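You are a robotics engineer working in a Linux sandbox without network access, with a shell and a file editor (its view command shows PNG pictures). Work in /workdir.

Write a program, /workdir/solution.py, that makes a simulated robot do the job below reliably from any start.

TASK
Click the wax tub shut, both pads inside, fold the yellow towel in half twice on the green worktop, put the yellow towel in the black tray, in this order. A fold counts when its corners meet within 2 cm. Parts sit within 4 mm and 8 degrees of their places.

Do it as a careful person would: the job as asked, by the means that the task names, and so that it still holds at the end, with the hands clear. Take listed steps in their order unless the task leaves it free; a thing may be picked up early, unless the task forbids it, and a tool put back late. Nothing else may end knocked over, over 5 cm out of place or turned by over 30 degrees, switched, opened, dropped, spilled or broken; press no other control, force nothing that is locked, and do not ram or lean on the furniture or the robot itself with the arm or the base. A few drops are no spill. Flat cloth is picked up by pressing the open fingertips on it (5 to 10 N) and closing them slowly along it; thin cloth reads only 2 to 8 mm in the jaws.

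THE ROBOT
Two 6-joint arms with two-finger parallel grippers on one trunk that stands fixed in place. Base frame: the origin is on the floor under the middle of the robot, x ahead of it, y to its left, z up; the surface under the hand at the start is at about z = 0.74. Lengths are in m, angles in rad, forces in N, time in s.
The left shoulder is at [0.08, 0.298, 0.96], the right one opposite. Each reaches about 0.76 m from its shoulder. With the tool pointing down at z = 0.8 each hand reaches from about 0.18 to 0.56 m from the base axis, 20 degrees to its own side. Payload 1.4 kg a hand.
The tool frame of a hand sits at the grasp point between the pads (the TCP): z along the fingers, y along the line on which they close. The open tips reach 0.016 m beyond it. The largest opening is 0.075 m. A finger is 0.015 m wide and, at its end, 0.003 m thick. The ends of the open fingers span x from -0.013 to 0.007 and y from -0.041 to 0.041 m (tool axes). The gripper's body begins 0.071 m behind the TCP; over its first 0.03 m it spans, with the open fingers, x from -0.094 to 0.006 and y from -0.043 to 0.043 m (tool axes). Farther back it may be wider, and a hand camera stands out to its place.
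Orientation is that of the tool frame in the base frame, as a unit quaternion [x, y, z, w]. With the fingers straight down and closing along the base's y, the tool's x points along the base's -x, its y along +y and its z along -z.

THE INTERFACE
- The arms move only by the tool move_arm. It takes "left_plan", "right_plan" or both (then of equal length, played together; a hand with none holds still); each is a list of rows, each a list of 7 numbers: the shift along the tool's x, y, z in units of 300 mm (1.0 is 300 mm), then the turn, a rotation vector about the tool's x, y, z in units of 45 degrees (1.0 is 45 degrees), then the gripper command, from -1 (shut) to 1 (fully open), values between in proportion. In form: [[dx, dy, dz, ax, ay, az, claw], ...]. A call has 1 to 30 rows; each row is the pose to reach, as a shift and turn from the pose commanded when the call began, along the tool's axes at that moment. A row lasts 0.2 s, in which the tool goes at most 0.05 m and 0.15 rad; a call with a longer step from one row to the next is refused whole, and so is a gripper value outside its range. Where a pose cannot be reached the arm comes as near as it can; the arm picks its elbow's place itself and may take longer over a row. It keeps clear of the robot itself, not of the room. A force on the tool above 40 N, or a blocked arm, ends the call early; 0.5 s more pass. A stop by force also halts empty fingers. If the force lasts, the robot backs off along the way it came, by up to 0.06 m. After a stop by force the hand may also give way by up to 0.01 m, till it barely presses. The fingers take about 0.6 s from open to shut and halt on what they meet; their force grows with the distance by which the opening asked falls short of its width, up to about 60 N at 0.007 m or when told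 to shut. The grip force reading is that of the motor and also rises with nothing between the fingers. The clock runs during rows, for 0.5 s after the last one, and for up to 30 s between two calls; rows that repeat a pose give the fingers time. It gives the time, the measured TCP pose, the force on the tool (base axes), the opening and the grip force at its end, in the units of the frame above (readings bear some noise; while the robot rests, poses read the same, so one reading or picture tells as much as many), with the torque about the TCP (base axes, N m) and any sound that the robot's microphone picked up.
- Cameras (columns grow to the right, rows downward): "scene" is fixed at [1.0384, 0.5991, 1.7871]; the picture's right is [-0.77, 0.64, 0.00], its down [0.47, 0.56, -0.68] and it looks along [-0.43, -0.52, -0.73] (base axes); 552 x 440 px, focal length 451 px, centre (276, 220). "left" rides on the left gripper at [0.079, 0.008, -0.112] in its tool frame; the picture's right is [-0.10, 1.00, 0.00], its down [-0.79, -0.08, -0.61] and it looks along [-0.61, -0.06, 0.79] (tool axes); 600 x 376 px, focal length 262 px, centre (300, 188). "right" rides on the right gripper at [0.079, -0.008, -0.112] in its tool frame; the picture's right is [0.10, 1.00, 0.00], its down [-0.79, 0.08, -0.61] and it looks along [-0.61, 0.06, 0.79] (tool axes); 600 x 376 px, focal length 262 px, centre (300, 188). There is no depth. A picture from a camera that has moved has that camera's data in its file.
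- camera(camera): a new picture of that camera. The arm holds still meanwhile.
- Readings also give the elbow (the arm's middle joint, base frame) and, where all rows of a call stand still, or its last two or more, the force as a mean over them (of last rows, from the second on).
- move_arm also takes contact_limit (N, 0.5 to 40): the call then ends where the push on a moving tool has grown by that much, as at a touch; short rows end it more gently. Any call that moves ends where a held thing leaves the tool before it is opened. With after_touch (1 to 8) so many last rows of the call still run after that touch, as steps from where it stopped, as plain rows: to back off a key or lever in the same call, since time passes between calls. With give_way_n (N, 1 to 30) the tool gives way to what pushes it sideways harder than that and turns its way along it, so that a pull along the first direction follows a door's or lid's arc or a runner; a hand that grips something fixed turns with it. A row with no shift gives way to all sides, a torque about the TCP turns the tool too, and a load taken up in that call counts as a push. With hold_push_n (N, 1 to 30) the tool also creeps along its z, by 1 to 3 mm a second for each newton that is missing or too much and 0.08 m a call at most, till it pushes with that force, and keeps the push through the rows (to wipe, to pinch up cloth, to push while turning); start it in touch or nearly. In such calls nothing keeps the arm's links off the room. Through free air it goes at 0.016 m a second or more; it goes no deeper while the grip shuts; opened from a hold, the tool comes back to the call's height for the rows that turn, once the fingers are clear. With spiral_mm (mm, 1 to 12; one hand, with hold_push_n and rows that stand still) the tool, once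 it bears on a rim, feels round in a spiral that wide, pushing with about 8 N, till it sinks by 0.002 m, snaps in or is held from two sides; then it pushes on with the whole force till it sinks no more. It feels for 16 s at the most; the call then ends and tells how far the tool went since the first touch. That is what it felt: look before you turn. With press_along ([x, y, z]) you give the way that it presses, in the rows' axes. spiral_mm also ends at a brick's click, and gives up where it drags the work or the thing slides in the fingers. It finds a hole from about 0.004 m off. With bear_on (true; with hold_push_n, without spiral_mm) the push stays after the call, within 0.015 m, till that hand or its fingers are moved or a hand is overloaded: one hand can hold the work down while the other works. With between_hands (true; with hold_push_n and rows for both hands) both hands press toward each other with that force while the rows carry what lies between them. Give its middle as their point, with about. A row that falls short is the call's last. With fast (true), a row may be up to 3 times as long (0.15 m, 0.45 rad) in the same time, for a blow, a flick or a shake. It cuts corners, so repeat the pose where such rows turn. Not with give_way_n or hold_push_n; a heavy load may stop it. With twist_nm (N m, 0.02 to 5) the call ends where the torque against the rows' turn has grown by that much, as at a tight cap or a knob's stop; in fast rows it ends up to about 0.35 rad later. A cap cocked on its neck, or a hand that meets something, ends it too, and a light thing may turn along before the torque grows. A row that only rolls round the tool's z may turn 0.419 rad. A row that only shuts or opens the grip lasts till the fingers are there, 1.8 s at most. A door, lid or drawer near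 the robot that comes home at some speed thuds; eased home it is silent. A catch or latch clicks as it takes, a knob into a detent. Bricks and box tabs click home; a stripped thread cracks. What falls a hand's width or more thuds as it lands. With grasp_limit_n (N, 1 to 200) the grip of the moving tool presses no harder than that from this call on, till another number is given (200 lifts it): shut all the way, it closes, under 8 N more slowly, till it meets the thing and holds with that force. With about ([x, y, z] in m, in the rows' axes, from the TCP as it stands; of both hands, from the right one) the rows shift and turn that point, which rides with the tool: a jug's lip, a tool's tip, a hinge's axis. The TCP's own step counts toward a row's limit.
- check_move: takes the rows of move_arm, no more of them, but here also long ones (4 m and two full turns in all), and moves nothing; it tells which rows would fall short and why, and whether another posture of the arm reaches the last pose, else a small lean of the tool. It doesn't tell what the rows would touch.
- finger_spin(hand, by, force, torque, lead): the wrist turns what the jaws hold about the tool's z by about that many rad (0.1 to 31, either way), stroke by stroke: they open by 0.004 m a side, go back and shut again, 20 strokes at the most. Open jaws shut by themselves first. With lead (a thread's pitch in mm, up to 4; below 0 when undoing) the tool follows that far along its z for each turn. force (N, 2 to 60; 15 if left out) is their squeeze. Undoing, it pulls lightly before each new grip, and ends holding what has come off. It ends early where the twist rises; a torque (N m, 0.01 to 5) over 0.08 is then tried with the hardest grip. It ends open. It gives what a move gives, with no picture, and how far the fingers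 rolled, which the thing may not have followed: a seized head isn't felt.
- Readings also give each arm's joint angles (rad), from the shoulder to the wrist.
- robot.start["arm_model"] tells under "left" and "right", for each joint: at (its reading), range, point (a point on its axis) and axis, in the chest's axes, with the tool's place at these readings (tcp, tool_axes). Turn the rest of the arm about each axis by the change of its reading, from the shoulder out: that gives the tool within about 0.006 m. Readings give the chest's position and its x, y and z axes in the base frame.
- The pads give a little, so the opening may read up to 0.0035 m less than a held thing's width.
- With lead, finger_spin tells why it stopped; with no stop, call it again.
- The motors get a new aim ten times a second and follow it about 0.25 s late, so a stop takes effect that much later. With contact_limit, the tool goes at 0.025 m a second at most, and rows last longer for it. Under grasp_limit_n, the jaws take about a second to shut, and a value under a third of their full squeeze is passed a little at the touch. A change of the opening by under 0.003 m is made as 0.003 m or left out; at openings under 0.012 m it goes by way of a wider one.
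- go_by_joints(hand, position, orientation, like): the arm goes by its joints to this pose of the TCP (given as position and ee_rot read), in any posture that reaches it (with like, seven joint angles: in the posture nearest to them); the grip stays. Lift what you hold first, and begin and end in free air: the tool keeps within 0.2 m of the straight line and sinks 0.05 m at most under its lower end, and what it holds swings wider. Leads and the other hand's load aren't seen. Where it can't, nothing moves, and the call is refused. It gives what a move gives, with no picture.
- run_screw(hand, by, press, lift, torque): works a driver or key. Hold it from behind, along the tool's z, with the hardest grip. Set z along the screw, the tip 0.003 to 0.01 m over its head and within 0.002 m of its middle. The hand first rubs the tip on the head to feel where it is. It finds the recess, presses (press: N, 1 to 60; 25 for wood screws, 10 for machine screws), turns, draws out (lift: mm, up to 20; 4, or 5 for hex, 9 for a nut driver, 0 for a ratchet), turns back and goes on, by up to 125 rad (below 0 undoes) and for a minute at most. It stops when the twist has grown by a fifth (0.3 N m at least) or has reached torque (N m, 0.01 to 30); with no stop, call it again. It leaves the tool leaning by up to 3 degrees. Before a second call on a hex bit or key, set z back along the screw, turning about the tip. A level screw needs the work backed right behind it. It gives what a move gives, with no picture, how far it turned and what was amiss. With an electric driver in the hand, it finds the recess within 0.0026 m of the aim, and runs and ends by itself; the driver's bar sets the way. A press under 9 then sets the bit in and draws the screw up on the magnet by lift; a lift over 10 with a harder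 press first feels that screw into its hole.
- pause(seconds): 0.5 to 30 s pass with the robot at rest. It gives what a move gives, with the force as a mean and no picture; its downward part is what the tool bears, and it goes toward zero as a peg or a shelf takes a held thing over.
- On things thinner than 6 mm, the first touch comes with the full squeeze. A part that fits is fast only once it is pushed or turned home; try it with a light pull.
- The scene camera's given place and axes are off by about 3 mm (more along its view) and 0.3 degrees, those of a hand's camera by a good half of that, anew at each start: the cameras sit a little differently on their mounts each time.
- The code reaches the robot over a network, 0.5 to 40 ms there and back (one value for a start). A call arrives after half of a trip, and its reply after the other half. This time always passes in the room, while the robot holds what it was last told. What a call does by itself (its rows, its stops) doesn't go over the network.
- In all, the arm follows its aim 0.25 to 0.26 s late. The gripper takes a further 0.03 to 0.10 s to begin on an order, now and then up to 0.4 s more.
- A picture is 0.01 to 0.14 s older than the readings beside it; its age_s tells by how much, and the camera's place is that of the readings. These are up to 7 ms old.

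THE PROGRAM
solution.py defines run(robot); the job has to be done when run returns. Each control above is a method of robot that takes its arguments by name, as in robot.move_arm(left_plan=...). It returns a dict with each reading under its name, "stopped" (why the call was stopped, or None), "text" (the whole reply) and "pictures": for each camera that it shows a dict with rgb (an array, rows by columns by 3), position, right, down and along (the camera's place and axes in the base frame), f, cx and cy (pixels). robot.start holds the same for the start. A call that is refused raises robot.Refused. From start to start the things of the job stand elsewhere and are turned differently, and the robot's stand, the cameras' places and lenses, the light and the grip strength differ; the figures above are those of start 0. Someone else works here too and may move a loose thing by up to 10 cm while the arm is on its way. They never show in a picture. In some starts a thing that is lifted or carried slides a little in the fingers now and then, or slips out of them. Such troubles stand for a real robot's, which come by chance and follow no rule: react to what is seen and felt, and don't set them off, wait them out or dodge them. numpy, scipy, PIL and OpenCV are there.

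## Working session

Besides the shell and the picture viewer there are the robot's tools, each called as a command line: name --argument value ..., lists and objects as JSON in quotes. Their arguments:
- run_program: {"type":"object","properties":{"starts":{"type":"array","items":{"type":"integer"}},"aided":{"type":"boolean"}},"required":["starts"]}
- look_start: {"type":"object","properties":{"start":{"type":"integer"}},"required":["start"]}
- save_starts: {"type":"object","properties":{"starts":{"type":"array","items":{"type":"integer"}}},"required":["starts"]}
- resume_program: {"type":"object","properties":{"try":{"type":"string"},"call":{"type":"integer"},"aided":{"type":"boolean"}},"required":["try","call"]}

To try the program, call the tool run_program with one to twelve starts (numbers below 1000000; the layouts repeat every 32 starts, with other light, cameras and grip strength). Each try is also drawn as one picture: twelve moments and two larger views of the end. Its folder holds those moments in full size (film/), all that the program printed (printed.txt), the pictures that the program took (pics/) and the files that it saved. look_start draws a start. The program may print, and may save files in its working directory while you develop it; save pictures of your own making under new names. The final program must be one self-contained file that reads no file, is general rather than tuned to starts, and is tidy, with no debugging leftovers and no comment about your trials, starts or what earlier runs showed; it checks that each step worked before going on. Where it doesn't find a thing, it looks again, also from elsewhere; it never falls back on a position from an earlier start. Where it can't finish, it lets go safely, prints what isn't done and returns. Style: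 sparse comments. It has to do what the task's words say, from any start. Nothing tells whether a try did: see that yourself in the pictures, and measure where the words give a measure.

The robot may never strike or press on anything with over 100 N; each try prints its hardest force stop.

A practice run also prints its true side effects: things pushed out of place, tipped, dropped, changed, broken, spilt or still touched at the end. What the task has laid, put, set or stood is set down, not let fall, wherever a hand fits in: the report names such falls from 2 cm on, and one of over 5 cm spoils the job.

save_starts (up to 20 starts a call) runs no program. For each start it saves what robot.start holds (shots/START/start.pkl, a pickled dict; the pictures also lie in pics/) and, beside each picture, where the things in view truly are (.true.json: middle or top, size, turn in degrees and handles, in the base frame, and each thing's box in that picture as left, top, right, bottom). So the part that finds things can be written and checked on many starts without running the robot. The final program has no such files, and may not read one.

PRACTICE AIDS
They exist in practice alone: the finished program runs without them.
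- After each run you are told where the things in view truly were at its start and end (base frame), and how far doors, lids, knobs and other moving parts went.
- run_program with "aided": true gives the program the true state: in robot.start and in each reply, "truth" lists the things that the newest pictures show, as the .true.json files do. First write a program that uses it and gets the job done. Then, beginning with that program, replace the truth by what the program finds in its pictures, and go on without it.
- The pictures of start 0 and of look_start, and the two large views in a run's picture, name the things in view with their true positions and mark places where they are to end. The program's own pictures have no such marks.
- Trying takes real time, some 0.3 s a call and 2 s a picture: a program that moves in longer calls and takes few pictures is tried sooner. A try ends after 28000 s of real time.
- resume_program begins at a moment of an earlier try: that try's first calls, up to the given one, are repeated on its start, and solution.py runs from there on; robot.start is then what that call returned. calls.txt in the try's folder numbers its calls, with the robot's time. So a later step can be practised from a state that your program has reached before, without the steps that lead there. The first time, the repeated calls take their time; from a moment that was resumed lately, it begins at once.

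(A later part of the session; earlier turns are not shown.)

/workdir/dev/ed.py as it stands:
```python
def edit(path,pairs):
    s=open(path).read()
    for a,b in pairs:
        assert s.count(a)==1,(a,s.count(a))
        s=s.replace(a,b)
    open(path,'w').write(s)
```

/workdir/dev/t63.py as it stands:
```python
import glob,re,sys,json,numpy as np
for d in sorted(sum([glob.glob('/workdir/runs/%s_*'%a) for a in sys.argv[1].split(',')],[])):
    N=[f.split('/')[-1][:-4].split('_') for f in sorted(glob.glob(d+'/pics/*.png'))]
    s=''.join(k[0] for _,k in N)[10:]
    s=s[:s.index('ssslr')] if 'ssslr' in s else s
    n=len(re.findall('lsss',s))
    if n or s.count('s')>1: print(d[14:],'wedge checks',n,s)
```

```bash
cd /workdir && ls -d dev/src_v*; for v in 13 14 15; do echo "=== v$v"; diff dev/src_v$v/d_towel.py src/d_towel.py | grep -E '^[<>]' | cut -c1-170 | head -40; done; cat src/f_main.py; cat dev/variants.txt; cat mk.sh
```

```text
dev/src_v12
dev/src_v13
dev/src_v14
dev/src_v15
dev/src_v16
dev/src_v7
dev/src_v8
=== v13
<             tray = find_tray(rig.look()) or tray
>             tray = follow_tray(rig.look(), tray)
<             tray = find_tray(view) or tray
>             tray = follow_tray(view, tray)
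<         tray = rig.seek(find_tray, "tray")
<         debug('stowed', mm(towel_extent(rig.look(), tray)).tolist())
<         if np.abs(towel_extent(rig.look(), tray)).max() > TRAY / 2 - 0.007:
<             raise Trouble("the towel doesn't lie inside the tray")
> 
>     def tuck_in(self):
>         """Checks that the towel lies inside the tray; if it lies against a wall, it is slid toward the middle."""
>         rig, arm = self.rig, self.rig.right
>         for tries_left in range(2, -1, -1):
>             middle, turn = tray = rig.seek(find_tray, "tray")
>             extent = towel_extent(rig.look(), tray)
>             debug('stowed', mm(extent).tolist())
>             tw(rig, 'TUCK')
>             off = extent.mean(0)
>             if np.abs(extent).max() < TRAY / 2 - 0.007 and (norm(off) < 0.025 or not tries_left):
>                 return
>             if not tries_left or not 0.005 < np.abs(off).max() < 0.075:
>                 raise Trouble("the towel doesn't lie inside the tray")
>             shift = np.clip(-off, -0.045, 0.045) @ [way(turn), way(turn + np.pi / 2)]
>             p = at(middle, TABLE + 0.018)
>             rig.slide(arm, p, arm.leaning(p + shift, facing(turn), arm.bearing(p)), shift, 0.05)
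=== v14
<             tray = find_tray(rig.look()) or tray
>             tray = follow_tray(rig.look(), tray)
<             tray = find_tray(view) or tray
>             tray = follow_tray(view, tray)
<         tray = rig.seek(find_tray, "tray")
<         debug('stowed', mm(towel_extent(rig.look(), tray)).tolist())
<         if np.abs(towel_extent(rig.look(), tray)).max() > TRAY / 2 - 0.007:
<             raise Trouble("the towel doesn't lie inside the tray")
> 
>     def tuck_in(self):
>         """Checks that the towel lies inside the tray; if it lies against a wall, it is slid toward the middle."""
>         rig, arm = self.rig, self.rig.right
>         for tries_left in range(2, -1, -1):
>             middle, turn = tray = rig.seek(find_tray, "tray")
>             extent = towel_extent(rig.look(), tray)
>             debug('stowed', mm(extent).tolist())
>             tw(rig, 'TUCK')
>             off = extent.mean(0)
>             if np.abs(extent).max() < TRAY / 2 - 0.007 and (norm(off) < 0.025 or not tries_left):
>                 return
>             if not tries_left or not 0.005 < np.abs(off).max() < 0.075:
>                 raise Trouble("the towel doesn't lie inside the tray")
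>             shift = np.clip(-off, -0.045, 0.045) @ [way(turn), way(turn + np.pi / 2)]
>             p = at(middle, TABLE + 0.018)
>             rig.slide(arm, p, arm.leaning(p + shift, facing(turn), arm.bearing(p)), shift, 0.05)
=== v15


def run(robot):
    robot = Counted(robot)
    rig = Rig(robot)
    P.update(variant(robot))
    tub = Tub(rig)
    towel = Towel(rig, tub)
    left = ["shutting the tub on both pads", "the first fold", "the second fold", "laying the towel in the tray", "tuck"]
    try:
        views = survey(rig)
        if not P.get('notub'): tub.close(views)
        left.pop(0)
        for step in (towel.first_fold, towel.second_fold, towel.stow, towel.tuck_in):
            mark(rig, step.__name__, size=towel.size)
            towel.do(step)
            left.pop(0)
    except (Trouble, Again, robot.Refused) as trouble:
        print(f"Not done: {', '.join(left)} ({trouble}).")
        for release in (tub.set_down if tub.carried else towel.let_go, lambda: rig.park(rig.arms, OPEN)):
            with suppress(Trouble, Again, robot.Refused):
                release()
    save()
{'all': dict()}
#!/bin/sh
cd /workdir; cat src/a_core.py src/b_vision.py dev/dbg.py "$@" > solution.py; python3 -m py_compile solution.py; date
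```

```bash
cd /workdir && for r in $(seq 120 186); do n=$(grep -l "TOWEL STOWED" runs/${r}_*/debug.txt 2>/dev/null | wc -l); if [ $n -gt 2 ]; then d=$(ls -d runs/${r}_* | head -1); echo "== $r $n $(grep -oE 'middle = \(ends\[0\] \+ ends\[1\]\) / 2.*' $d/solution.py | cut -c36-) | $(grep -oE 'self.lay\(.*' $d/solution.py | tr '\n' ' ') | $(grep -oE 'back \+= 0.*' $d/solution.py| cut -c1-60) $(grep -oE 'zip\(holds, \(0.1.*' $d/solution.py)"; python3 dev/t60.py $r 2>/dev/null | sed -n 2p | sed 's/Az[0-9]* [^ ]* //g; s/Bz[0-9]* [^ ]* //g; s/Cz[0-9]* [^ ]* //g'; fi; done
```

```text
== 120 11 left * (0.005 + miss) | self.lay(holds, 1, -0.03, 0.03) self.lay([hold], 2, -0.005, 0.029)  | back += 0.006 if far is None else 0.002 + (corner - far) @ a zip(holds, (0.12, 0.14)):
Ax1 -1.1(2.7) Ay1 -0.0(2.5) Bx1 2.3(5.2) By1 13.9(2.7) Ax2 -0.4(2.9) Ay2 0.3(2.7) Bx2 -4.6(2.6) By2 4.4(3.4) Cx2 -6.7(4.2) Cy2 -3.3(3.2) Ax -0.1(2.7) Ay -0.3(4.5) Bx -3.2(5.0) By 2.9(8.6) Cx 2.2(5.2) Cy -13.0(8.6) gy2 7.7(4.0) gy 15.9(4.5) gx2 2.1(4.2) gx -5.4(3.1)
== 125 12 left * (0.005 + miss) | self.lay(holds, 1, -0.03, 0.03) self.lay([hold], 2, -0.005, 0.029)  | back += 0.006 if far is None else 0.002 + (corner - far) @ a zip(holds, (0.12, 0.14)):
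Ax1 -2.0(4.1) Ay1 0.3(2.3) Bx1 0.4(2.6) By1 11.7(1.7) Ax2 -0.5(3.8) Ay2 0.3(2.1) Bx2 -4.3(4.0) By2 5.2(2.3) Cx2 -4.3(3.0) Cy2 -3.0(2.1) Ax -1.4(3.1) Ay -1.2(3.9) Bx -3.2(3.0) By 4.7(4.1) Cx 2.3(3.6) Cy -8.1(4.0) gy2 8.2(2.2) gy 12.8(1.0) gx2 -0.1(2.2) gx -5.5(1.9)
== 126 12 left * (0.005 + miss) | self.lay(holds, 1, -0.03, 0.03) self.lay([hold], 2, -0.005, 0.029)  | back += 0.006 if far is None else 0.002 + (corner - far) @ a zip(holds, (0.12, 0.14)):
Ax1 -3.0(3.0) Ay1 0.7(2.4) Bx1 -0.7(4.5) By1 10.9(3.8) Ax2 -1.9(2.5) Ay2 0.6(2.4) Bx2 -5.4(4.0) By2 4.5(7.1) Cx2 -5.4(2.4) Cy2 -4.7(6.2) Ax -1.4(1.8) Ay -1.3(4.8) Bx -4.2(3.9) By 4.5(5.4) Cx 1.2(3.0) Cy -8.9(5.2) gy2 9.1(2.8) gy 13.4(0.9) gx2 0.0(3.7) gx -5.3(1.6)
== 134 12 left * (0.005 + miss) | self.lay(holds, 1, -0.03, 0.03) self.lay([hold], 2, -0.005, 0.029)  | back += 0.006 if far is None else 0.002 + (corner - far) @ a zip(holds, (0.12, 0.14)):
Ax1 -3.1(4.1) Ay1 0.8(2.1) Bx1 5.1(5.1) By1 12.9(3.2) Ax2 -1.9(3.6) Ay2 0.8(2.3) Bx2 -3.7(4.7) By2 5.7(2.2) Cx2 -7.6(3.9) Cy2 -1.7(3.1) Ax -1.4(2.1) Ay 1.3(1.1) Bx -3.2(4.0) By 7.8(2.4) Cx -0.2(3.7) Cy -4.2(2.1) gy2 7.4(2.7) gy 11.9(2.1) gx2 3.9(5.1) gx -2.9(2.6)
== 136 3 left * (0.005 + miss) | self.lay(holds, 1, -0.03, 0.03) self.lay([hold], 2, -0.005, 0.029)  | back += 0.006 if far is None else 0.002 + (corner - far) @ a zip(holds, (0.12, 0.14)):
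Ax1 -3.8(3.8) Ay1 1.9(3.9) Bx1 1.5(2.4) By1 13.6(1.3) Ax2 -1.8(3.8) Ay2 1.6(3.9) Bx2 -7.5(3.3) By2 10.3(4.1) Cx2 -6.9(4.7) Cy2 1.1(5.2) Ax -0.7(2.5) Ay 1.3(1.9) Bx -4.0(4.3) By 11.7(2.4) Cx 0.3(3.9) Cy -1.3(4.6) gy2 9.2(1.1) gy 13.0(2.4) gx2 -0.5(2.0) gx -4.3(0.5)
== 138 6 left * (0.005 + miss) | self.lay(holds, 1, -0.03, 0.03) self.lay([hold], 2, -0.005, 0.029)  | back += 0.006 if far is None else 0.002 + (corner - far) @ a zip(holds, (0.12, 0.14)):
Ax1 -2.2(3.3) Ay1 3.3(1.3) Bx1 1.5(2.6) By1 12.3(1.7) Ax2 -1.1(3.2) Ay2 2.6(1.6) Bx2 -8.6(4.4) By2 11.3(8.1) Cx2 -7.5(3.5) Cy2 5.2(8.2) Ax -1.2(2.0) Ay 1.3(0.5) Bx -10.2(3.8) By 11.8(5.7) Cx -3.8(3.0) Cy 0.2(6.6) gy2 6.1(3.1) gy 11.7(3.0) gx2 -1.1(2.9) gx -6.3(3.1)
== 139 4 left * (0.005 + miss) | self.lay(holds, 1, 0.0) self.lay([hold], 2, 0.015)  | back += 0.006 if far is None else 0.002 + (corner - far) @ a zip(holds, (0.12, 0.14)):
Ax1 0.3(13.7) Ay1 -1.3(1.2) Bx1 2.9(14.6) By1 12.5(2.1) Ax2 0.3(13.3) Ay2 -1.5(1.0) Bx2 -5.6(7.9) By2 1.5(21.1) Cx2 -8.8(5.5) Cy2 -4.6(19.0) Ax 1.0(13.7) Ay -1.0(3.2) Bx -1.8(8.6) By 1.2(21.3) Cx 1.0(5.4) Cy -9.8(21.3) gy2 6.1(3.5) gy 11.0(2.1) gx2 3.2(13.1) gx -2.8(12.1)
== 145 3 left * (0.005 + miss) | self.lay(holds, 1, 0.0) self.lay([hold], 2, 0.015)  | back += 0.006 if far is None else 0.002 + (corner - far) @ a zip(holds, (0.12, 0.14)):
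Ax1 -2.7(2.2) Ay1 -0.3(2.8) Bx1 0.7(3.9) By1 12.9(1.3) Ax2 -1.9(2.5) Ay2 0.3(2.8) Bx2 -2.1(3.4) By2 7.5(1.8) Cx2 -2.4(0.6) Cy2 -1.1(2.5) Ax -1.3(2.1) Ay 0.7(2.5) Bx -2.3(1.7) By 8.7(2.5) Cx 4.0(1.4) Cy -3.7(3.4) gy2 8.6(1.8) gy 12.3(0.9) gx2 0.3(2.9) gx -6.3(2.9)
== 148 4 left * (0.005 + miss) | self.lay(holds, 1, 0.0) self.lay([hold], 2, 0.015)  | back += 0.006 if far is None else 0.002 + (corner - far) @ a zip(holds, (0.12, 0.14)):
Ax1 -7.1(6.3) Ay1 0.1(1.6) Bx1 0.1(2.1) By1 12.4(3.6) Ax2 -5.3(3.3) Ay2 0.6(1.6) Bx2 -8.6(2.6) By2 4.8(0.9) Cx2 -8.1(1.9) Cy2 -2.8(2.8) Ax -1.8(1.5) Ay 2.2(1.5) Bx -6.8(1.3) By 9.5(3.4) Cx -3.0(1.4) Cy -2.0(5.2) gy2 7.5(2.7) gy 11.5(2.1) gx2 -0.5(2.7) gx -3.8(2.2)
== 154 12 left * (0.005 + miss) | self.lay(holds, 1, 0.0) self.lay([hold], 2, 0.013)  | back += 0.004 if far is None else (corner - far) @ ahead zip(holds, (0.12, 0.14)):
Ax1 -3.7(2.7) Ay1 0.1(2.4) Bx1 1.5(4.9) By1 13.7(4.0) Ax2 -3.2(2.5) Ay2 0.5(2.4) Bx2 -3.4(4.8) By2 1.0(4.4) Cx2 -4.7(4.0) Cy2 -5.8(5.4) Ax -2.0(1.5) Ay 0.4(1.8) Bx -1.6(4.7) By 1.9(4.5) Cx 2.8(3.9) Cy -9.9(5.3) gy2 6.8(3.4) gy 11.8(2.3) gx2 1.3(5.7) gx -4.3(2.4)
== 155 12 left * (0.005 + miss) | self.lay(holds, 1, 0.0) self.lay([hold], 2, 0.014)  | back += 0.004 if far is None else (corner - far) @ ahead zip(holds, (0.12, 0.14)):
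Ax1 -4.8(6.0) Ay1 1.4(1.5) Bx1 2.8(5.4) By1 13.3(3.3) Ax2 -3.8(5.5) Ay2 1.4(1.7) Bx2 -2.6(6.7) By2 4.7(2.2) Cx2 -4.2(3.2) Cy2 -2.9(4.2) Ax -3.8(2.6) Ay -3.0(4.9) Bx -0.8(4.2) By 3.8(4.3) Cx 3.2(2.2) Cy -8.5(5.4) gy2 7.6(3.6) gy 12.2(2.2) gx2 1.6(5.8) gx -3.9(3.8)
== 156 12 left * (0.005 + miss) | self.lay(holds, 1, 0.0) self.lay([hold], 2, 0.014)  | back += 0.004 if far is None else (corner - far) @ ahead zip(holds, (0.12, 0.14)):
Ax1 -2.8(2.9) Ay1 0.9(2.2) Bx1 1.7(4.8) By1 13.6(2.9) Ax2 -2.0(3.4) Ay2 1.2(2.4) Bx2 -2.3(5.5) By2 4.2(4.4) Cx2 -2.3(3.4) Cy2 -2.7(5.7) Ax -1.2(2.7) Ay 1.5(1.7) Bx -0.5(4.4) By 8.0(3.8) Cx 4.8(3.0) Cy -4.3(4.8) gy2 6.9(3.8) gy 12.3(2.2) gx2 -0.0(4.6) gx -5.3(2.9)
== 157 12 left * (0.005 + miss) | self.lay(holds, 1, 0.0) self.lay([hold], 2, 0.014)  | back += 0.004 if far is None else (corner - far) @ ahead zip(holds, (0.12, 0.14)):
Ax1 -3.4(3.0) Ay1 0.7(2.0) Bx1 3.7(5.2) By1 14.0(3.3) Ax2 -2.5(3.0) Ay2 1.1(2.0) Bx2 -2.8(4.6) By2 4.1(3.9) Cx2 -4.6(3.9) Cy2 -2.7(4.1) Ax -2.3(2.1) Ay 0.8(4.1) Bx -1.5(3.4) By 6.2(7.3) Cx 1.9(4.2) Cy -5.5(7.6) gy2 6.8(2.6) gy 11.8(2.3) gx2 1.8(5.3) gx -3.4(2.9)
== 158 12 left * (0.005 + miss) | self.lay(holds, 1, 0.0) self.lay([hold], 2, 0.014)  | back += 0.004 if far is None else (corner - far) @ ahead zip(holds, (0.12, 0.14)):
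Ax1 -3.3(1.8) Ay1 0.3(2.3) Bx1 0.8(1.9) By1 11.4(2.0) Ax2 -2.5(1.5) Ay2 0.2(2.3) Bx2 -1.1(3.1) By2 4.6(6.6) Cx2 -2.6(2.6) Cy2 -3.4(6.2) Ax -1.2(1.5) Ay 1.1(1.8) Bx -1.4(3.3) By 9.1(7.4) Cx 3.3(2.9) Cy -4.0(7.6) gy2 8.1(2.6) gy 13.1(1.5) gx2 1.6(1.9) gx -4.8(1.2)
== 159 11 left * (0.005 + miss) | self.lay(holds, 1, 0.0) self.lay([hold], 2, 0.016)  | back += 0.004 if far is None else (corner - far) @ ahead zip(holds, (0.12, 0.14)):
Ax1 -1.4(1.4) Ay1 0.2(1.8) Bx1 1.0(3.1) By1 12.6(2.4) Ax2 -0.6(1.9) Ay2 0.4(1.7) Bx2 -0.2(4.7) By2 5.6(5.9) Cx2 -2.0(1.9) Cy2 -2.3(6.7) Ax -0.7(1.7) Ay 1.6(1.2) Bx -0.2(3.5) By 10.0(6.0) Cx 4.3(3.3) Cy -2.7(7.1) gy2 7.9(2.4) gy 12.7(1.7) gx2 1.9(4.6) gx -4.5(1.8)
== 161 12 left * (0.005 + miss) | self.lay(holds, 1, 0.0) self.lay([hold], 2, 0.014)  | back += 0.004 if far is None else (corner - far) @ ahead zip(holds, (0.12, 0.14)):
Ax1 -0.4(2.7) Ay1 0.1(2.5) Bx1 2.4(4.1) By1 12.7(2.6) Ax2 0.2(2.2) Ay2 0.3(2.5) Bx2 -1.1(4.6) By2 4.9(3.6) Cx2 -2.8(2.0) Cy2 -2.7(3.0) Ax 0.7(1.8) Ay -0.3(2.9) Bx -0.8(4.3) By 8.2(3.8) Cx 3.9(2.5) Cy -4.5(4.0) gy2 7.7(2.9) gy 12.8(2.3) gx2 1.7(5.5) gx -4.7(2.6)
== 177 6 left * (0.004 + miss) | self.lay(holds, 1, 0.0) self.lay([hold], 2, 0.014)  | back += 0.004 if far is None else (corner - far) @ ahead zip(holds, (0.12, 0.14)):
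Ax1 -1.7(1.5) Ay1 -3.0(1.9) Bx1 3.8(4.5) By1 14.0(4.4) Ax2 -1.3(2.2) Ay2 -2.4(1.6) Bx2 -0.2(2.1) By2 2.4(2.2) Cx2 -1.7(2.5) Cy2 -6.5(4.7) Ax -0.2(2.8) Ay -2.7(1.6) Bx 0.5(2.8) By 3.8(2.2) Cx 4.2(2.2) Cy -9.8(3.5) gy2 8.9(3.0) gy 13.7(2.6) gx2 1.6(4.0) gx -3.7(3.0)
== 178 6 left * (0.004 + miss) | self.lay(holds, 1, 0.0) self.lay([hold], 2, 0.014)  | back += 0.004 if far is None else (corner - far) @ ahead zip(holds, (0.12, 0.14)):
Ax1 -4.8(3.4) Ay1 -0.4(3.6) Bx1 2.1(6.7) By1 11.7(2.9) Ax2 -3.9(2.3) Ay2 -0.1(3.5) Bx2 -1.2(5.6) By2 5.5(5.2) Cx2 -2.0(3.4) Cy2 -3.7(5.1) Ax -2.5(1.0) Ay -3.3(3.5) Bx -1.7(5.3) By -6.2(25.7) Cx 3.7(5.5) Cy -15.3(23.8) gy2 9.1(2.4) gy 9.2(3.2) gx2 0.8(6.3) gx -5.3(5.0)
== 184 4 left * (0.004 + miss) | self.lay(holds, 1, 0.0) self.lay([hold], 2, 0.014)  | back += 0.004 if far is None else (corner - far) @ ahead zip(holds, (0.12, 0.14)):
Ax1 -4.0(5.5) Ay1 0.4(1.2) Bx1 1.3(3.4) By1 10.7(2.1) Ax2 -2.7(3.9) Ay2 0.7(1.4) Bx2 -2.7(5.3) By2 4.0(7.4) Cx2 -2.2(2.8) Cy2 -5.3(4.1) Ax -1.5(1.8) Ay 2.0(1.2) Bx -2.0(3.5) By 8.5(8.4) Cx 4.8(3.8) Cy -4.5(8.1) gy2 9.4(3.5) gy 13.0(1.4) gx2 -0.5(5.3) gx -6.8(1.8)
== 186 12 left * (0.004 + miss) | self.lay(holds, 1, 0.0) self.lay([hold], 2, 0.014)  | back += 0.004 if far is None else (corner - far) @ ahead zip(holds, (0.12, 0.14)):
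Ax1 -1.8(2.0) Ay1 -1.8(1.9) Bx1 -0.6(4.1) By1 10.5(1.3) Ax2 -1.6(2.6) Ay2 -1.6(1.6) Bx2 -2.6(3.4) By2 5.9(4.6) Cx2 -1.0(3.6) Cy2 -5.4(4.6) Ax -0.7(1.4) Ay -0.7(1.9) Bx -0.4(3.2) By 8.2(3.3) Cx 6.4(3.0) Cy -6.4(4.1) gy2 11.3(2.6) gy 14.7(2.2) gx2 -1.6(3.3) gx -6.8(2.2)
```

```bash
cd /workdir && python3 - <<'E'
exec(open('dev/ed.py').read())
edit('src/d_towel.py',[("left * (0.004 + miss)","left * (0.005 + miss)")])
E
python3 dev/final.py && python3 -m py_compile solution.py && grep -nE "debug|P\.get|truth|true_foot|show\(|shots\(|open\(|tw\(" solution.py; awk 'length>140' solution.py | wc -l; wc -l solution.py; cp solution.py dev/final_v17.py; rm -rf dev/src_v17; cp -r src dev/src_v17
```

```text
0
1518 solution.py
```

run_program --starts '[1202,1203,1204,1205,1207,1208,1209,1210,1211,1212,1213,1214]'

```text
start 1202: the program ran to its end; ended at 372 s after 351 calls; force stops 0; side effects: none; picture: runs/187_start1202/film.png
truly, at the start (base frame, m): wax tub middle [0.49, 0.23, 0.772], turned 114.0 degrees; wax pad middle [0.279, 0.173, 0.748], turned 61.0 degrees; wax pad middle [0.478, 0.42, 0.748], turned 56.0 degrees; tub lid middle [0.282, 0.287, 0.747], turned -72.0 degrees; yellow towel middle [0.465, -0.098, 0.744], its own corners [[0.271, 0.052, 0.744], [0.305, -0.29, 0.743], [0.661, -0.257, 0.745], [0.622, 0.097, 0.744]], 98% lying open; green worktop top [0.552, -0.1, 0.74], turned -90.0 degrees; black tray top [0.41, -0.45, 0.744], turned -90.0 degrees
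truly, at the end (base frame, m): wax tub middle [0.49, 0.23, 0.772], turned 114.0 degrees; tub lid middle [0.49, 0.23, 0.799], turned -56.0 degrees; yellow towel middle [0.41, -0.459, 0.756], its own corners [[0.487, -0.363, 0.753], [0.482, -0.362, 0.758], [0.495, -0.376, 0.761], [0.485, -0.362, 0.747]], 26% lying open; green worktop top [0.552, -0.1, 0.74], turned -90.0 degrees; black tray top [0.41, -0.45, 0.744], turned -90.0 degrees; black tray middle [0.41, -0.45, 0.76], turned -90.0 degrees

start 1203: the program ran to its end; ended at 307 s after 254 calls; force stops 0; side effects: none; picture: runs/187_start1203/film.png
truly, at the start (base frame, m): wax tub middle [0.488, 0.405, 0.772], turned 141.0 degrees; wax pad middle [0.659, 0.24, 0.748], turned 0.0 degrees; wax pad middle [0.575, 0.167, 0.748], turned 83.0 degrees; tub lid middle [0.394, 0.114, 0.747], turned 21.0 degrees; yellow towel middle [0.594, -0.083, 0.744], its own corners [[0.394, 0.059, 0.744], [0.442, -0.28, 0.743], [0.796, -0.234, 0.745], [0.744, 0.118, 0.744]], 98% lying open; green worktop top [0.652, -0.1, 0.74], turned -90.0 degrees; black tray top [0.51, -0.45, 0.744], turned -90.0 degrees
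truly, at the end (base frame, m): wax tub middle [0.486, 0.405, 0.772], turned 141.0 degrees; tub lid middle [0.486, 0.405, 0.799], turned 5.0 degrees; yellow towel middle [0.513, -0.456, 0.756], its own corners [[0.589, -0.361, 0.752], [0.59, -0.356, 0.757], [0.592, -0.369, 0.764], [0.59, -0.364, 0.747]], 26% lying open; green worktop top [0.652, -0.1, 0.74], turned -90.0 degrees; black tray top [0.51, -0.45, 0.744], turned -90.0 degrees; black tray middle [0.51, -0.45, 0.76], turned -90.0 degrees

start 1204: the program ran to its end; ended at 278 s after 251 calls; force stops 0; side effects: none; picture: runs/187_start1204/film.png
truly, at the start (base frame, m): wax tub middle [0.353, 0.288, 0.772], turned -43.0 degrees; wax pad middle [0.306, 0.179, 0.748], turned -144.0 degrees; wax pad middle [0.528, 0.341, 0.748], turned 2.0 degrees; tub lid middle [0.339, 0.379, 0.747], turned -93.0 degrees; yellow towel middle [0.458, -0.028, 0.744], its own corners [[0.264, 0.123, 0.744], [0.298, -0.219, 0.743], [0.653, -0.187, 0.745], [0.616, 0.166, 0.744]], 97% lying open; green worktop top [0.552, -0.05, 0.74], turned -90.0 degrees; black tray top [0.41, -0.4, 0.744], turned -90.0 degrees
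truly, at the end (base frame, m): wax tub middle [0.351, 0.288, 0.772], turned -43.0 degrees; tub lid middle [0.351, 0.288, 0.799], turned -112.0 degrees; yellow towel middle [0.415, -0.409, 0.756], its own corners [[0.493, -0.322, 0.752], [0.491, -0.307, 0.754], [0.495, -0.321, 0.764], [0.491, -0.319, 0.747]], 26% lying open; green worktop top [0.552, -0.05, 0.74], turned -90.0 degrees; black tray top [0.41, -0.4, 0.744], turned -90.0 degrees; black tray middle [0.41, -0.4, 0.76], turned -90.0 degrees

start 1205: the program ran to its end; ended at 294 s after 300 calls; force stops 0; side effects: none; picture: runs/187_start1205/film.png
truly, at the start (base frame, m): wax tub middle [0.29, 0.226, 0.772], turned -106.0 degrees; wax pad middle [0.328, 0.371, 0.748], turned -167.0 degrees; wax pad middle [0.63, 0.326, 0.748], turned -173.0 degrees; tub lid middle [0.398, 0.267, 0.747], turned -28.0 degrees; yellow towel middle [0.456, -0.043, 0.744], its own corners [[0.255, 0.098, 0.744], [0.305, -0.241, 0.743], [0.659, -0.193, 0.745], [0.605, 0.159, 0.744]], 98% lying open; green worktop top [0.552, -0.05, 0.74], turned -90.0 degrees; black tray top [0.41, -0.4, 0.744], turned -90.0 degrees; black tray middle [0.41, -0.4, 0.76], turned -90.0 degrees
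truly, at the end (base frame, m): wax tub middle [0.29, 0.226, 0.772], turned -107.0 degrees; tub lid middle [0.29, 0.226, 0.799], turned -40.0 degrees; yellow towel middle [0.417, -0.404, 0.756], its own corners [[0.494, -0.312, 0.752], [0.495, -0.303, 0.756], [0.498, -0.317, 0.765], [0.494, -0.314, 0.747]], 26% lying open; green worktop top [0.552, -0.05, 0.74], turned -90.0 degrees; black tray top [0.41, -0.4, 0.744], turned -90.0 degrees; black tray middle [0.41, -0.4, 0.76], turned -90.0 degrees

start 1207: the program ran to its end; ended at 292 s after 267 calls; force stops 0; side effects: none; picture: runs/187_start1207/film.png
truly, at the start (base frame, m): wax tub middle [0.305, 0.269, 0.772], turned 70.0 degrees; wax pad middle [0.513, 0.287, 0.748], turned 16.0 degrees; wax pad middle [0.473, 0.436, 0.748], turned 115.0 degrees; tub lid middle [0.309, 0.426, 0.747], turned -157.0 degrees; yellow towel middle [0.521, 0.004, 0.744], its own corners [[0.313, 0.134, 0.744], [0.381, -0.202, 0.743], [0.731, -0.135, 0.745], [0.659, 0.213, 0.744]], 98% lying open; green worktop top [0.552, 0.0, 0.74], turned -90.0 degrees; black tray top [0.41, -0.35, 0.744], turned -90.0 degrees; black tray middle [0.41, -0.35, 0.76], turned -90.0 degrees
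truly, at the end (base frame, m): wax tub middle [0.304, 0.27, 0.772], turned 70.0 degrees; tub lid middle [0.304, 0.27, 0.799], turned 168.0 degrees; yellow towel middle [0.412, -0.357, 0.756], its own corners [[0.487, -0.263, 0.753], [0.483, -0.255, 0.756], [0.493, -0.273, 0.765], [0.488, -0.262, 0.747]], 26% lying open; green worktop top [0.552, 0.0, 0.74], turned -90.0 degrees; black tray top [0.41, -0.35, 0.744], turned -90.0 degrees; black tray middle [0.41, -0.35, 0.76], turned -90.0 degrees

start 1208: the program ran to its end; ended at 275 s after 266 calls; force stops 0; side effects: none; picture: runs/187_start1208/film.png
truly, at the start (base frame, m): wax tub middle [0.499, 0.211, 0.772], turned -107.0 degrees; wax pad middle [0.4, 0.306, 0.748], turned -57.0 degrees; wax pad middle [0.279, 0.285, 0.748], turned 52.0 degrees; tub lid middle [0.35, 0.464, 0.747], turned 10.0 degrees; yellow towel middle [0.448, -0.032, 0.744], its own corners [[0.251, 0.113, 0.744], [0.293, -0.227, 0.743], [0.647, -0.186, 0.745], [0.601, 0.167, 0.744]], 98% lying open; green worktop top [0.552, -0.05, 0.74], turned -90.0 degrees; black tray top [0.41, -0.4, 0.744], turned -90.0 degrees
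truly, at the end (base frame, m): wax tub middle [0.499, 0.21, 0.772], turned -107.0 degrees; tub lid middle [0.499, 0.21, 0.799], turned 7.0 degrees; yellow towel middle [0.416, -0.411, 0.757], its own corners [[0.497, -0.327, 0.752], [0.492, -0.312, 0.754], [0.497, -0.324, 0.765], [0.491, -0.319, 0.748]], 26% lying open; green worktop top [0.552, -0.05, 0.74], turned -90.0 degrees; black tray top [0.41, -0.4, 0.744], turned -90.0 degrees; black tray middle [0.41, -0.4, 0.76], turned -90.0 degrees

start 1209: the program ran to its end; ended at 288 s after 265 calls; force stops 0; side effects: none; picture: runs/187_start1209/film.png
truly, at the start (base frame, m): wax tub middle [0.28, 0.436, 0.772], turned 178.0 degrees; wax pad middle [0.26, 0.353, 0.748], turned -156.0 degrees; wax pad middle [0.464, 0.279, 0.748], turned 74.0 degrees; tub lid middle [0.328, 0.258, 0.747], turned -83.0 degrees; yellow towel middle [0.516, -0.026, 0.744], its own corners [[0.319, 0.12, 0.744], [0.36, -0.22, 0.743], [0.715, -0.181, 0.745], [0.67, 0.172, 0.744]], 97% lying open; green worktop top [0.552, -0.05, 0.74], turned -90.0 degrees; black tray top [0.41, -0.4, 0.744], turned -90.0 degrees
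truly, at the end (base frame, m): wax tub middle [0.279, 0.436, 0.772], turned 178.0 degrees; tub lid middle [0.279, 0.436, 0.799], turned -41.0 degrees; yellow towel middle [0.412, -0.403, 0.756], its own corners [[0.485, -0.309, 0.753], [0.49, -0.306, 0.757], [0.494, -0.318, 0.763], [0.487, -0.308, 0.747]], 26% lying open; green worktop top [0.552, -0.05, 0.74], turned -90.0 degrees; black tray top [0.41, -0.4, 0.744], turned -90.0 degrees; black tray middle [0.41, -0.4, 0.76], turned -90.0 degrees

start 1210: the program ran to its end; ended at 283 s after 239 calls; force stops 0; side effects: none; picture: runs/187_start1210/film.png
truly, at the start (base frame, m): wax tub middle [0.566, 0.531, 0.772], turned 18.0 degrees; wax pad middle [0.428, 0.481, 0.748], turned -167.0 degrees; wax pad middle [0.462, 0.326, 0.748], turned 41.0 degrees; tub lid middle [0.33, 0.576, 0.747], turned -132.0 degrees; yellow towel middle [0.452, 0.058, 0.744], its own corners [[0.254, 0.202, 0.744], [0.298, -0.138, 0.743], [0.652, -0.095, 0.745], [0.604, 0.258, 0.744]], 98% lying open; green worktop top [0.552, 0.05, 0.74], turned -90.0 degrees; black tray top [0.41, -0.3, 0.744], turned -90.0 degrees; black tray middle [0.41, -0.3, 0.76], turned -90.0 degrees
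truly, at the end (base frame, m): wax tub middle [0.565, 0.53, 0.772], turned 18.0 degrees; tub lid middle [0.565, 0.53, 0.799], turned -153.0 degrees; yellow towel middle [0.409, -0.31, 0.756], its own corners [[0.486, -0.219, 0.752], [0.484, -0.208, 0.758], [0.489, -0.221, 0.764], [0.487, -0.222, 0.747]], 26% lying open; green worktop top [0.552, 0.05, 0.74], turned -90.0 degrees; black tray top [0.41, -0.3, 0.744], turned -90.0 degrees; black tray middle [0.41, -0.3, 0.76], turned -90.0 degrees

start 1211: the program ran to its end; ended at 317 s after 275 calls; force stops 0; side effects: none; picture: runs/187_start1211/film.png
truly, at the start (base frame, m): wax tub middle [0.435, 0.223, 0.772], turned -26.0 degrees; wax pad middle [0.321, 0.062, 0.748], turned -19.0 degrees; wax pad middle [0.578, 0.117, 0.748], turned -74.0 degrees; tub lid middle [0.398, 0.321, 0.747], turned 70.0 degrees; yellow towel middle [0.509, -0.138, 0.744], its own corners [[0.297, -0.015, 0.744], [0.376, -0.349, 0.743], [0.724, -0.269, 0.745], [0.639, 0.076, 0.744]], 98% lying open; green worktop top [0.552, -0.15, 0.74], turned -90.0 degrees; black tray top [0.41, -0.5, 0.744], turned -90.0 degrees; black tray middle [0.41, -0.5, 0.76], turned -90.0 degrees
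truly, at the end (base frame, m): wax tub middle [0.389, 0.249, 0.772], turned -27.0 degrees; tub lid middle [0.389, 0.249, 0.799], turned 18.0 degrees; yellow towel middle [0.407, -0.502, 0.756], its own corners [[0.48, -0.406, 0.752], [0.481, -0.402, 0.757], [0.488, -0.416, 0.764], [0.484, -0.409, 0.747]], 26% lying open; green worktop top [0.552, -0.15, 0.74], turned -90.0 degrees; black tray top [0.41, -0.5, 0.744], turned -90.0 degrees; black tray middle [0.41, -0.5, 0.76], turned -90.0 degrees

start 1212: the program ran to its end; ended at 270 s after 226 calls; force stops 0; side effects: none; picture: runs/187_start1212/film.png
truly, at the start (base frame, m): wax tub middle [0.417, 0.421, 0.772], turned 35.0 degrees; wax pad middle [0.484, 0.191, 0.748], turned 110.0 degrees; wax pad middle [0.418, 0.279, 0.748], turned -163.0 degrees; tub lid middle [0.345, 0.186, 0.747], turned -46.0 degrees; yellow towel middle [0.435, -0.071, 0.744], its own corners [[0.223, 0.053, 0.744], [0.301, -0.281, 0.743], [0.649, -0.203, 0.745], [0.566, 0.143, 0.744]], 98% lying open; green worktop top [0.552, -0.1, 0.74], turned -90.0 degrees; black tray top [0.41, -0.45, 0.744], turned -90.0 degrees
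truly, at the end (base frame, m): wax tub middle [0.417, 0.421, 0.772], turned 35.0 degrees; tub lid middle [0.417, 0.421, 0.799], turned -5.0 degrees; yellow towel middle [0.414, -0.452, 0.756], its own corners [[0.48, -0.351, 0.753], [0.479, -0.347, 0.758], [0.485, -0.361, 0.766], [0.481, -0.35, 0.747]], 26% lying open; green worktop top [0.552, -0.1, 0.74], turned -90.0 degrees; black tray top [0.41, -0.45, 0.744], turned -90.0 degrees; black tray middle [0.41, -0.45, 0.76], turned -90.0 degrees

start 1213: the program ran to its end; ended at 449 s after 392 calls; force stops 0; side effects: none; picture: runs/187_start1213/film.png
truly, at the start (base frame, m): wax tub middle [0.272, 0.275, 0.772], turned 92.0 degrees; wax pad middle [0.361, 0.343, 0.748], turned -69.0 degrees; wax pad middle [0.405, 0.44, 0.748], turned 161.0 degrees; tub lid middle [0.303, 0.457, 0.747], turned -2.0 degrees; yellow towel middle [0.467, 0.083, 0.744], its own corners [[0.27, 0.229, 0.744], [0.311, -0.111, 0.743], [0.666, -0.072, 0.745], [0.621, 0.281, 0.744]], 98% lying open; green worktop top [0.502, 0.05, 0.74], turned -90.0 degrees; black tray top [0.36, -0.3, 0.744], turned -90.0 degrees; black tray middle [0.36, -0.3, 0.76], turned -90.0 degrees
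truly, at the end (base frame, m): wax tub middle [0.271, 0.275, 0.772], turned 92.0 degrees; tub lid middle [0.271, 0.275, 0.799], turned -37.0 degrees; yellow towel middle [0.357, -0.313, 0.756], its own corners [[0.437, -0.21, 0.753], [0.438, -0.223, 0.758], [0.433, -0.238, 0.765], [0.436, -0.216, 0.747]], 26% lying open; green worktop top [0.502, 0.05, 0.74], turned -90.0 degrees; black tray top [0.36, -0.3, 0.744], turned -90.0 degrees; black tray middle [0.36, -0.3, 0.76], turned -90.0 degrees

start 1214: the program ran to its end; ended at 296 s after 254 calls; force stops 0; side effects: none; picture: runs/187_start1214/film.png
truly, at the start (base frame, m): wax tub middle [0.39, 0.443, 0.772], turned 144.0 degrees; wax pad middle [0.443, 0.243, 0.748], turned -154.0 degrees; wax pad middle [0.509, 0.465, 0.748], turned -168.0 degrees; tub lid middle [0.354, 0.268, 0.747], turned 89.0 degrees; yellow towel middle [0.463, 0.004, 0.744], its own corners [[0.264, 0.147, 0.744], [0.31, -0.193, 0.743], [0.664, -0.148, 0.745], [0.614, 0.204, 0.744]], 98% lying open; green worktop top [0.552, 0.0, 0.74], turned -90.0 degrees; black tray top [0.41, -0.35, 0.744], turned -90.0 degrees; black tray middle [0.41, -0.35, 0.76], turned -90.0 degrees
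truly, at the end (base frame, m): wax tub middle [0.39, 0.443, 0.772], turned 145.0 degrees; tub lid middle [0.39, 0.443, 0.799], turned 119.0 degrees; yellow towel middle [0.417, -0.361, 0.756], its own corners [[0.497, -0.267, 0.752], [0.495, -0.263, 0.757], [0.499, -0.277, 0.764], [0.497, -0.27, 0.747]], 26% lying open; green worktop top [0.552, 0.0, 0.74], turned -90.0 degrees; black tray top [0.41, -0.35, 0.744], turned -90.0 degrees; black tray middle [0.41, -0.35, 0.76], turned -90.0 degrees
```

```bash
cd /workdir && cat runs/187_start1213/printed.txt; python3 dev/t63.py 187; awk '{print}' runs/187_start1213/calls.txt | cut -c1-150 | sed -n 1,12p; ls runs/187_start1213/pics | grep -v json | tr '\n' ' '
```

```text
187_start1203 wedge checks 0 lrlllllsslllllllllllllllllllllllll
187_start1205 wedge checks 0 lrlllllllllllllsslllllllllllllllll
187_start1211 wedge checks 0 lrlslllllllllllllsslllllllllllllllll
187_start1213 wedge checks 0 lrlllllllllllslllllllllllllslllllllll
187_start1214 wedge checks 0 lrllllllslllllllllllllsllllllllllll
1 0.0 s camera
2 0.1 s camera
3 0.1 s camera
4 1.7 s move_arm
5 2.9 s pause
6 2.9 s camera
7 2.9 s camera
8 5.3 s move_arm
9 6.5 s pause
10 6.5 s camera
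11 6.5 s camera
12 9.9 s move_arm
000_left.png 000_right.png 000_scene.png 001_scene.png 002_left.png 003_right.png 006_left.png 007_right.png 011_left.png 012_right.png 016_left.png 017_right.png 023_left.png 033_left.png 036_left.png 040_left.png 047_left.png 053_left.png 056_left.png 068_left.png 075_left.png 084_left.png 087_left.png 091_scene.png 095_left.png 107_left.png 110_left.png 114_left.png 123_left.png 128_left.png 132_left.png 146_left.png 153_left.png 168_left.png 171_left.png 174_left.png 184_left.png 187_scene.png 192_left.png 207_left.png 210_left.png 213_left.png 222_left.png 228_left.png 231_left.png 242_left.png 252_left.png 254_scene.png 255_scene.png 256_scene.png 259_left.png 260_right.png 263_left.png 264_right.png 281_scene.png 282_scene.png 285_left.png 286_right.png 292_left.png 293_right.png 299_scene.png 300_scene.png 301_scene.png 304_right.png 307_right.png 323_scene.png 324_scene.png 327_right.png 333_right.png 341_right.png 348_right.png 353_scene.png 354_scene.png 357_right.png 360_right.png 377_scene.png 378_scene.png 381_right.png 384_right.png 404_scene.png 405_scene.png 408_right.png 411_right.png 421_scene.png 423_scene.png 425_scene.png 429_scene.png 430_scene.png 
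```

View /workdir/runs/187_start1213/film.png

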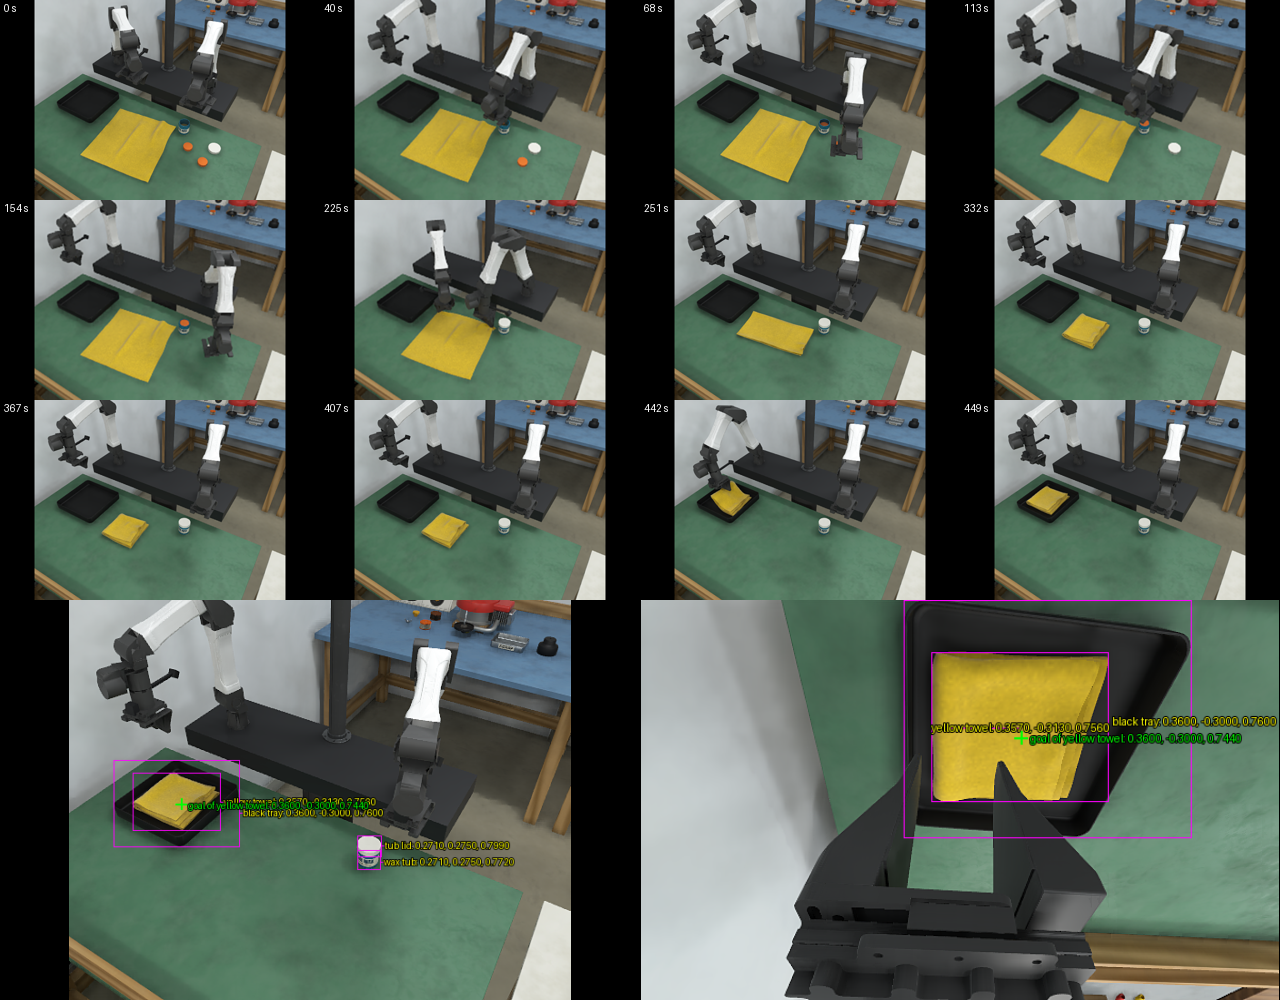

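```bash
cd /workdir && sed -n '300,392p' runs/187_start1213/calls.txt | tr '\n' ';'; cat /tmp/z.py; grep -n "STACK_GRIPS\|LEAST_WIDTHS" src/*.py | head; python3 /tmp/z.py 187_start1213 299_scene 353_scene 377_scene 404_scene 429_scene
```

```text
300 305.0 s camera;301 306.0 s move_arm;302 308.5 s move_arm;303 310.5 s move_arm;304 312.0 s move_arm;305 313.3 s move_arm;306 314.5 s pause;307 314.5 s camera;308 315.7 s move_arm;309 318.3 s move_arm;310 320.4 s move_arm;311 321.9 s move_arm;312 323.3 s move_arm;313 324.5 s pause;314 324.5 s camera;315 325.9 s move_arm;316 328.3 s move_arm;317 331.6 s move_arm;318 331.6 s camera;319 331.7 s camera;320 335.1 s move_arm;321 336.3 s pause;322 336.3 s camera;323 337.5 s move_arm;324 338.7 s pause;325 338.7 s camera;326 339.7 s move_arm;327 341.4 s move_arm;328 342.5 s move_arm;329 343.6 s move_arm;330 344.8 s move_arm;331 346.0 s move_arm;332 347.3 s move_arm;333 349.7 s move_arm;334 350.6 s move_arm;335 355.1 s move_arm;336 356.2 s move_arm;337 357.7 s move_arm;338 362.2 s move_arm;339 363.7 s move_arm;340 366.7 s move_arm;341 366.7 s camera;342 366.8 s camera;343 370.1 s move_arm;344 371.4 s pause;345 371.4 s camera;346 372.6 s move_arm;347 373.8 s pause;348 373.8 s camera;349 375.0 s move_arm;350 376.5 s move_arm;351 377.9 s move_arm;352 379.0 s move_arm;353 380.3 s move_arm;354 381.4 s move_arm;355 382.6 s move_arm;356 384.9 s move_arm;357 385.8 s move_arm;358 390.8 s move_arm;359 391.7 s move_arm;360 393.9 s move_arm;361 394.9 s move_arm;362 396.3 s move_arm;363 401.4 s move_arm;364 403.0 s move_arm;365 403.7 s go_by_joints;366 406.6 s move_arm;367 406.6 s camera;368 406.7 s camera;369 410.2 s move_arm;370 411.4 s pause;371 411.5 s camera;372 412.6 s move_arm;373 413.8 s pause;374 413.9 s camera;375 414.8 s move_arm;376 415.7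 s move_arm;377 418.1 s move_arm;378 419.0 s move_arm;379 433.4 s move_arm;380 434.5 s move_arm;381 435.8 s move_arm;382 437.5 s move_arm;383 437.5 s camera;384 441.9 s move_arm;385 441.9 s camera;386 443.7 s move_arm;387 443.7 s camera;388 445.6 s move_arm;389 447.7 s move_arm;390 449.0 s move_arm;391 449.0 s camera;392 449.1 s camera;import sys,glob,cv2,numpy as np,json
def top(path,z=0.75,x=(0.2,0.62),y=(-0.55,0.15),s=1400):
    im=cv2.imread(path); j=json.load(open(path[:-4]+'.json'))
    pos=np.array(j['position']);r=np.array(j['right']);d=np.array(j['down']);a=np.array(j['along'])
    X,Y=np.meshgrid(np.arange(x[1],x[0],-1/s),np.arange(y[1],y[0],-1/s),indexing='ij')
    P=np.stack([X,Y,np.full_like(X,z)],-1)-pos
    u=j['cx']+j['f']*(P@r)/(P@a); v=j['cy']+j['f']*(P@d)/(P@a)
    return cv2.remap(im,u.astype('f'),v.astype('f'),cv2.INTER_CUBIC)
run=sys.argv[1]
names=sys.argv[2:]
ims=[]
for n in names:
    p=f'runs/{run}/pics/{n}.png'
    im=top(p,s=900); cv2.putText(im,n,(5,18),0,0.6,(255,255,255),2); ims.append(im)
while len(ims)%2: ims.append(np.zeros_like(ims[0]))
cv2.imwrite('/tmp/z.png',np.vstack([np.hstack(ims[i:i+2]) for i in range(0,len(ims),2)]))
src/a_core.py:28:LEAST_WIDTHS = {1: (0.0018, 0.0018, 0.0014), 2: (0.005, 0.005, 0.004), 4: (0.0114, 0.0112, 0.011, 0.0104, 0.0096, 0.0077)}
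src/a_core.py:30:STACK_GRIPS = [(0.028, 0.068, 0.22), (0.028, 0.068, 0.26), (0.016, 0.068, 0.22), (0.04, 0.064, 0.24)]
src/d_towel.py:118:        widths = LEAST_WIDTHS[layers]
src/d_towel.py:312:        nearer, bite, tilt = STACK_GRIPS[(self.tries - 1) % len(STACK_GRIPS)]
```

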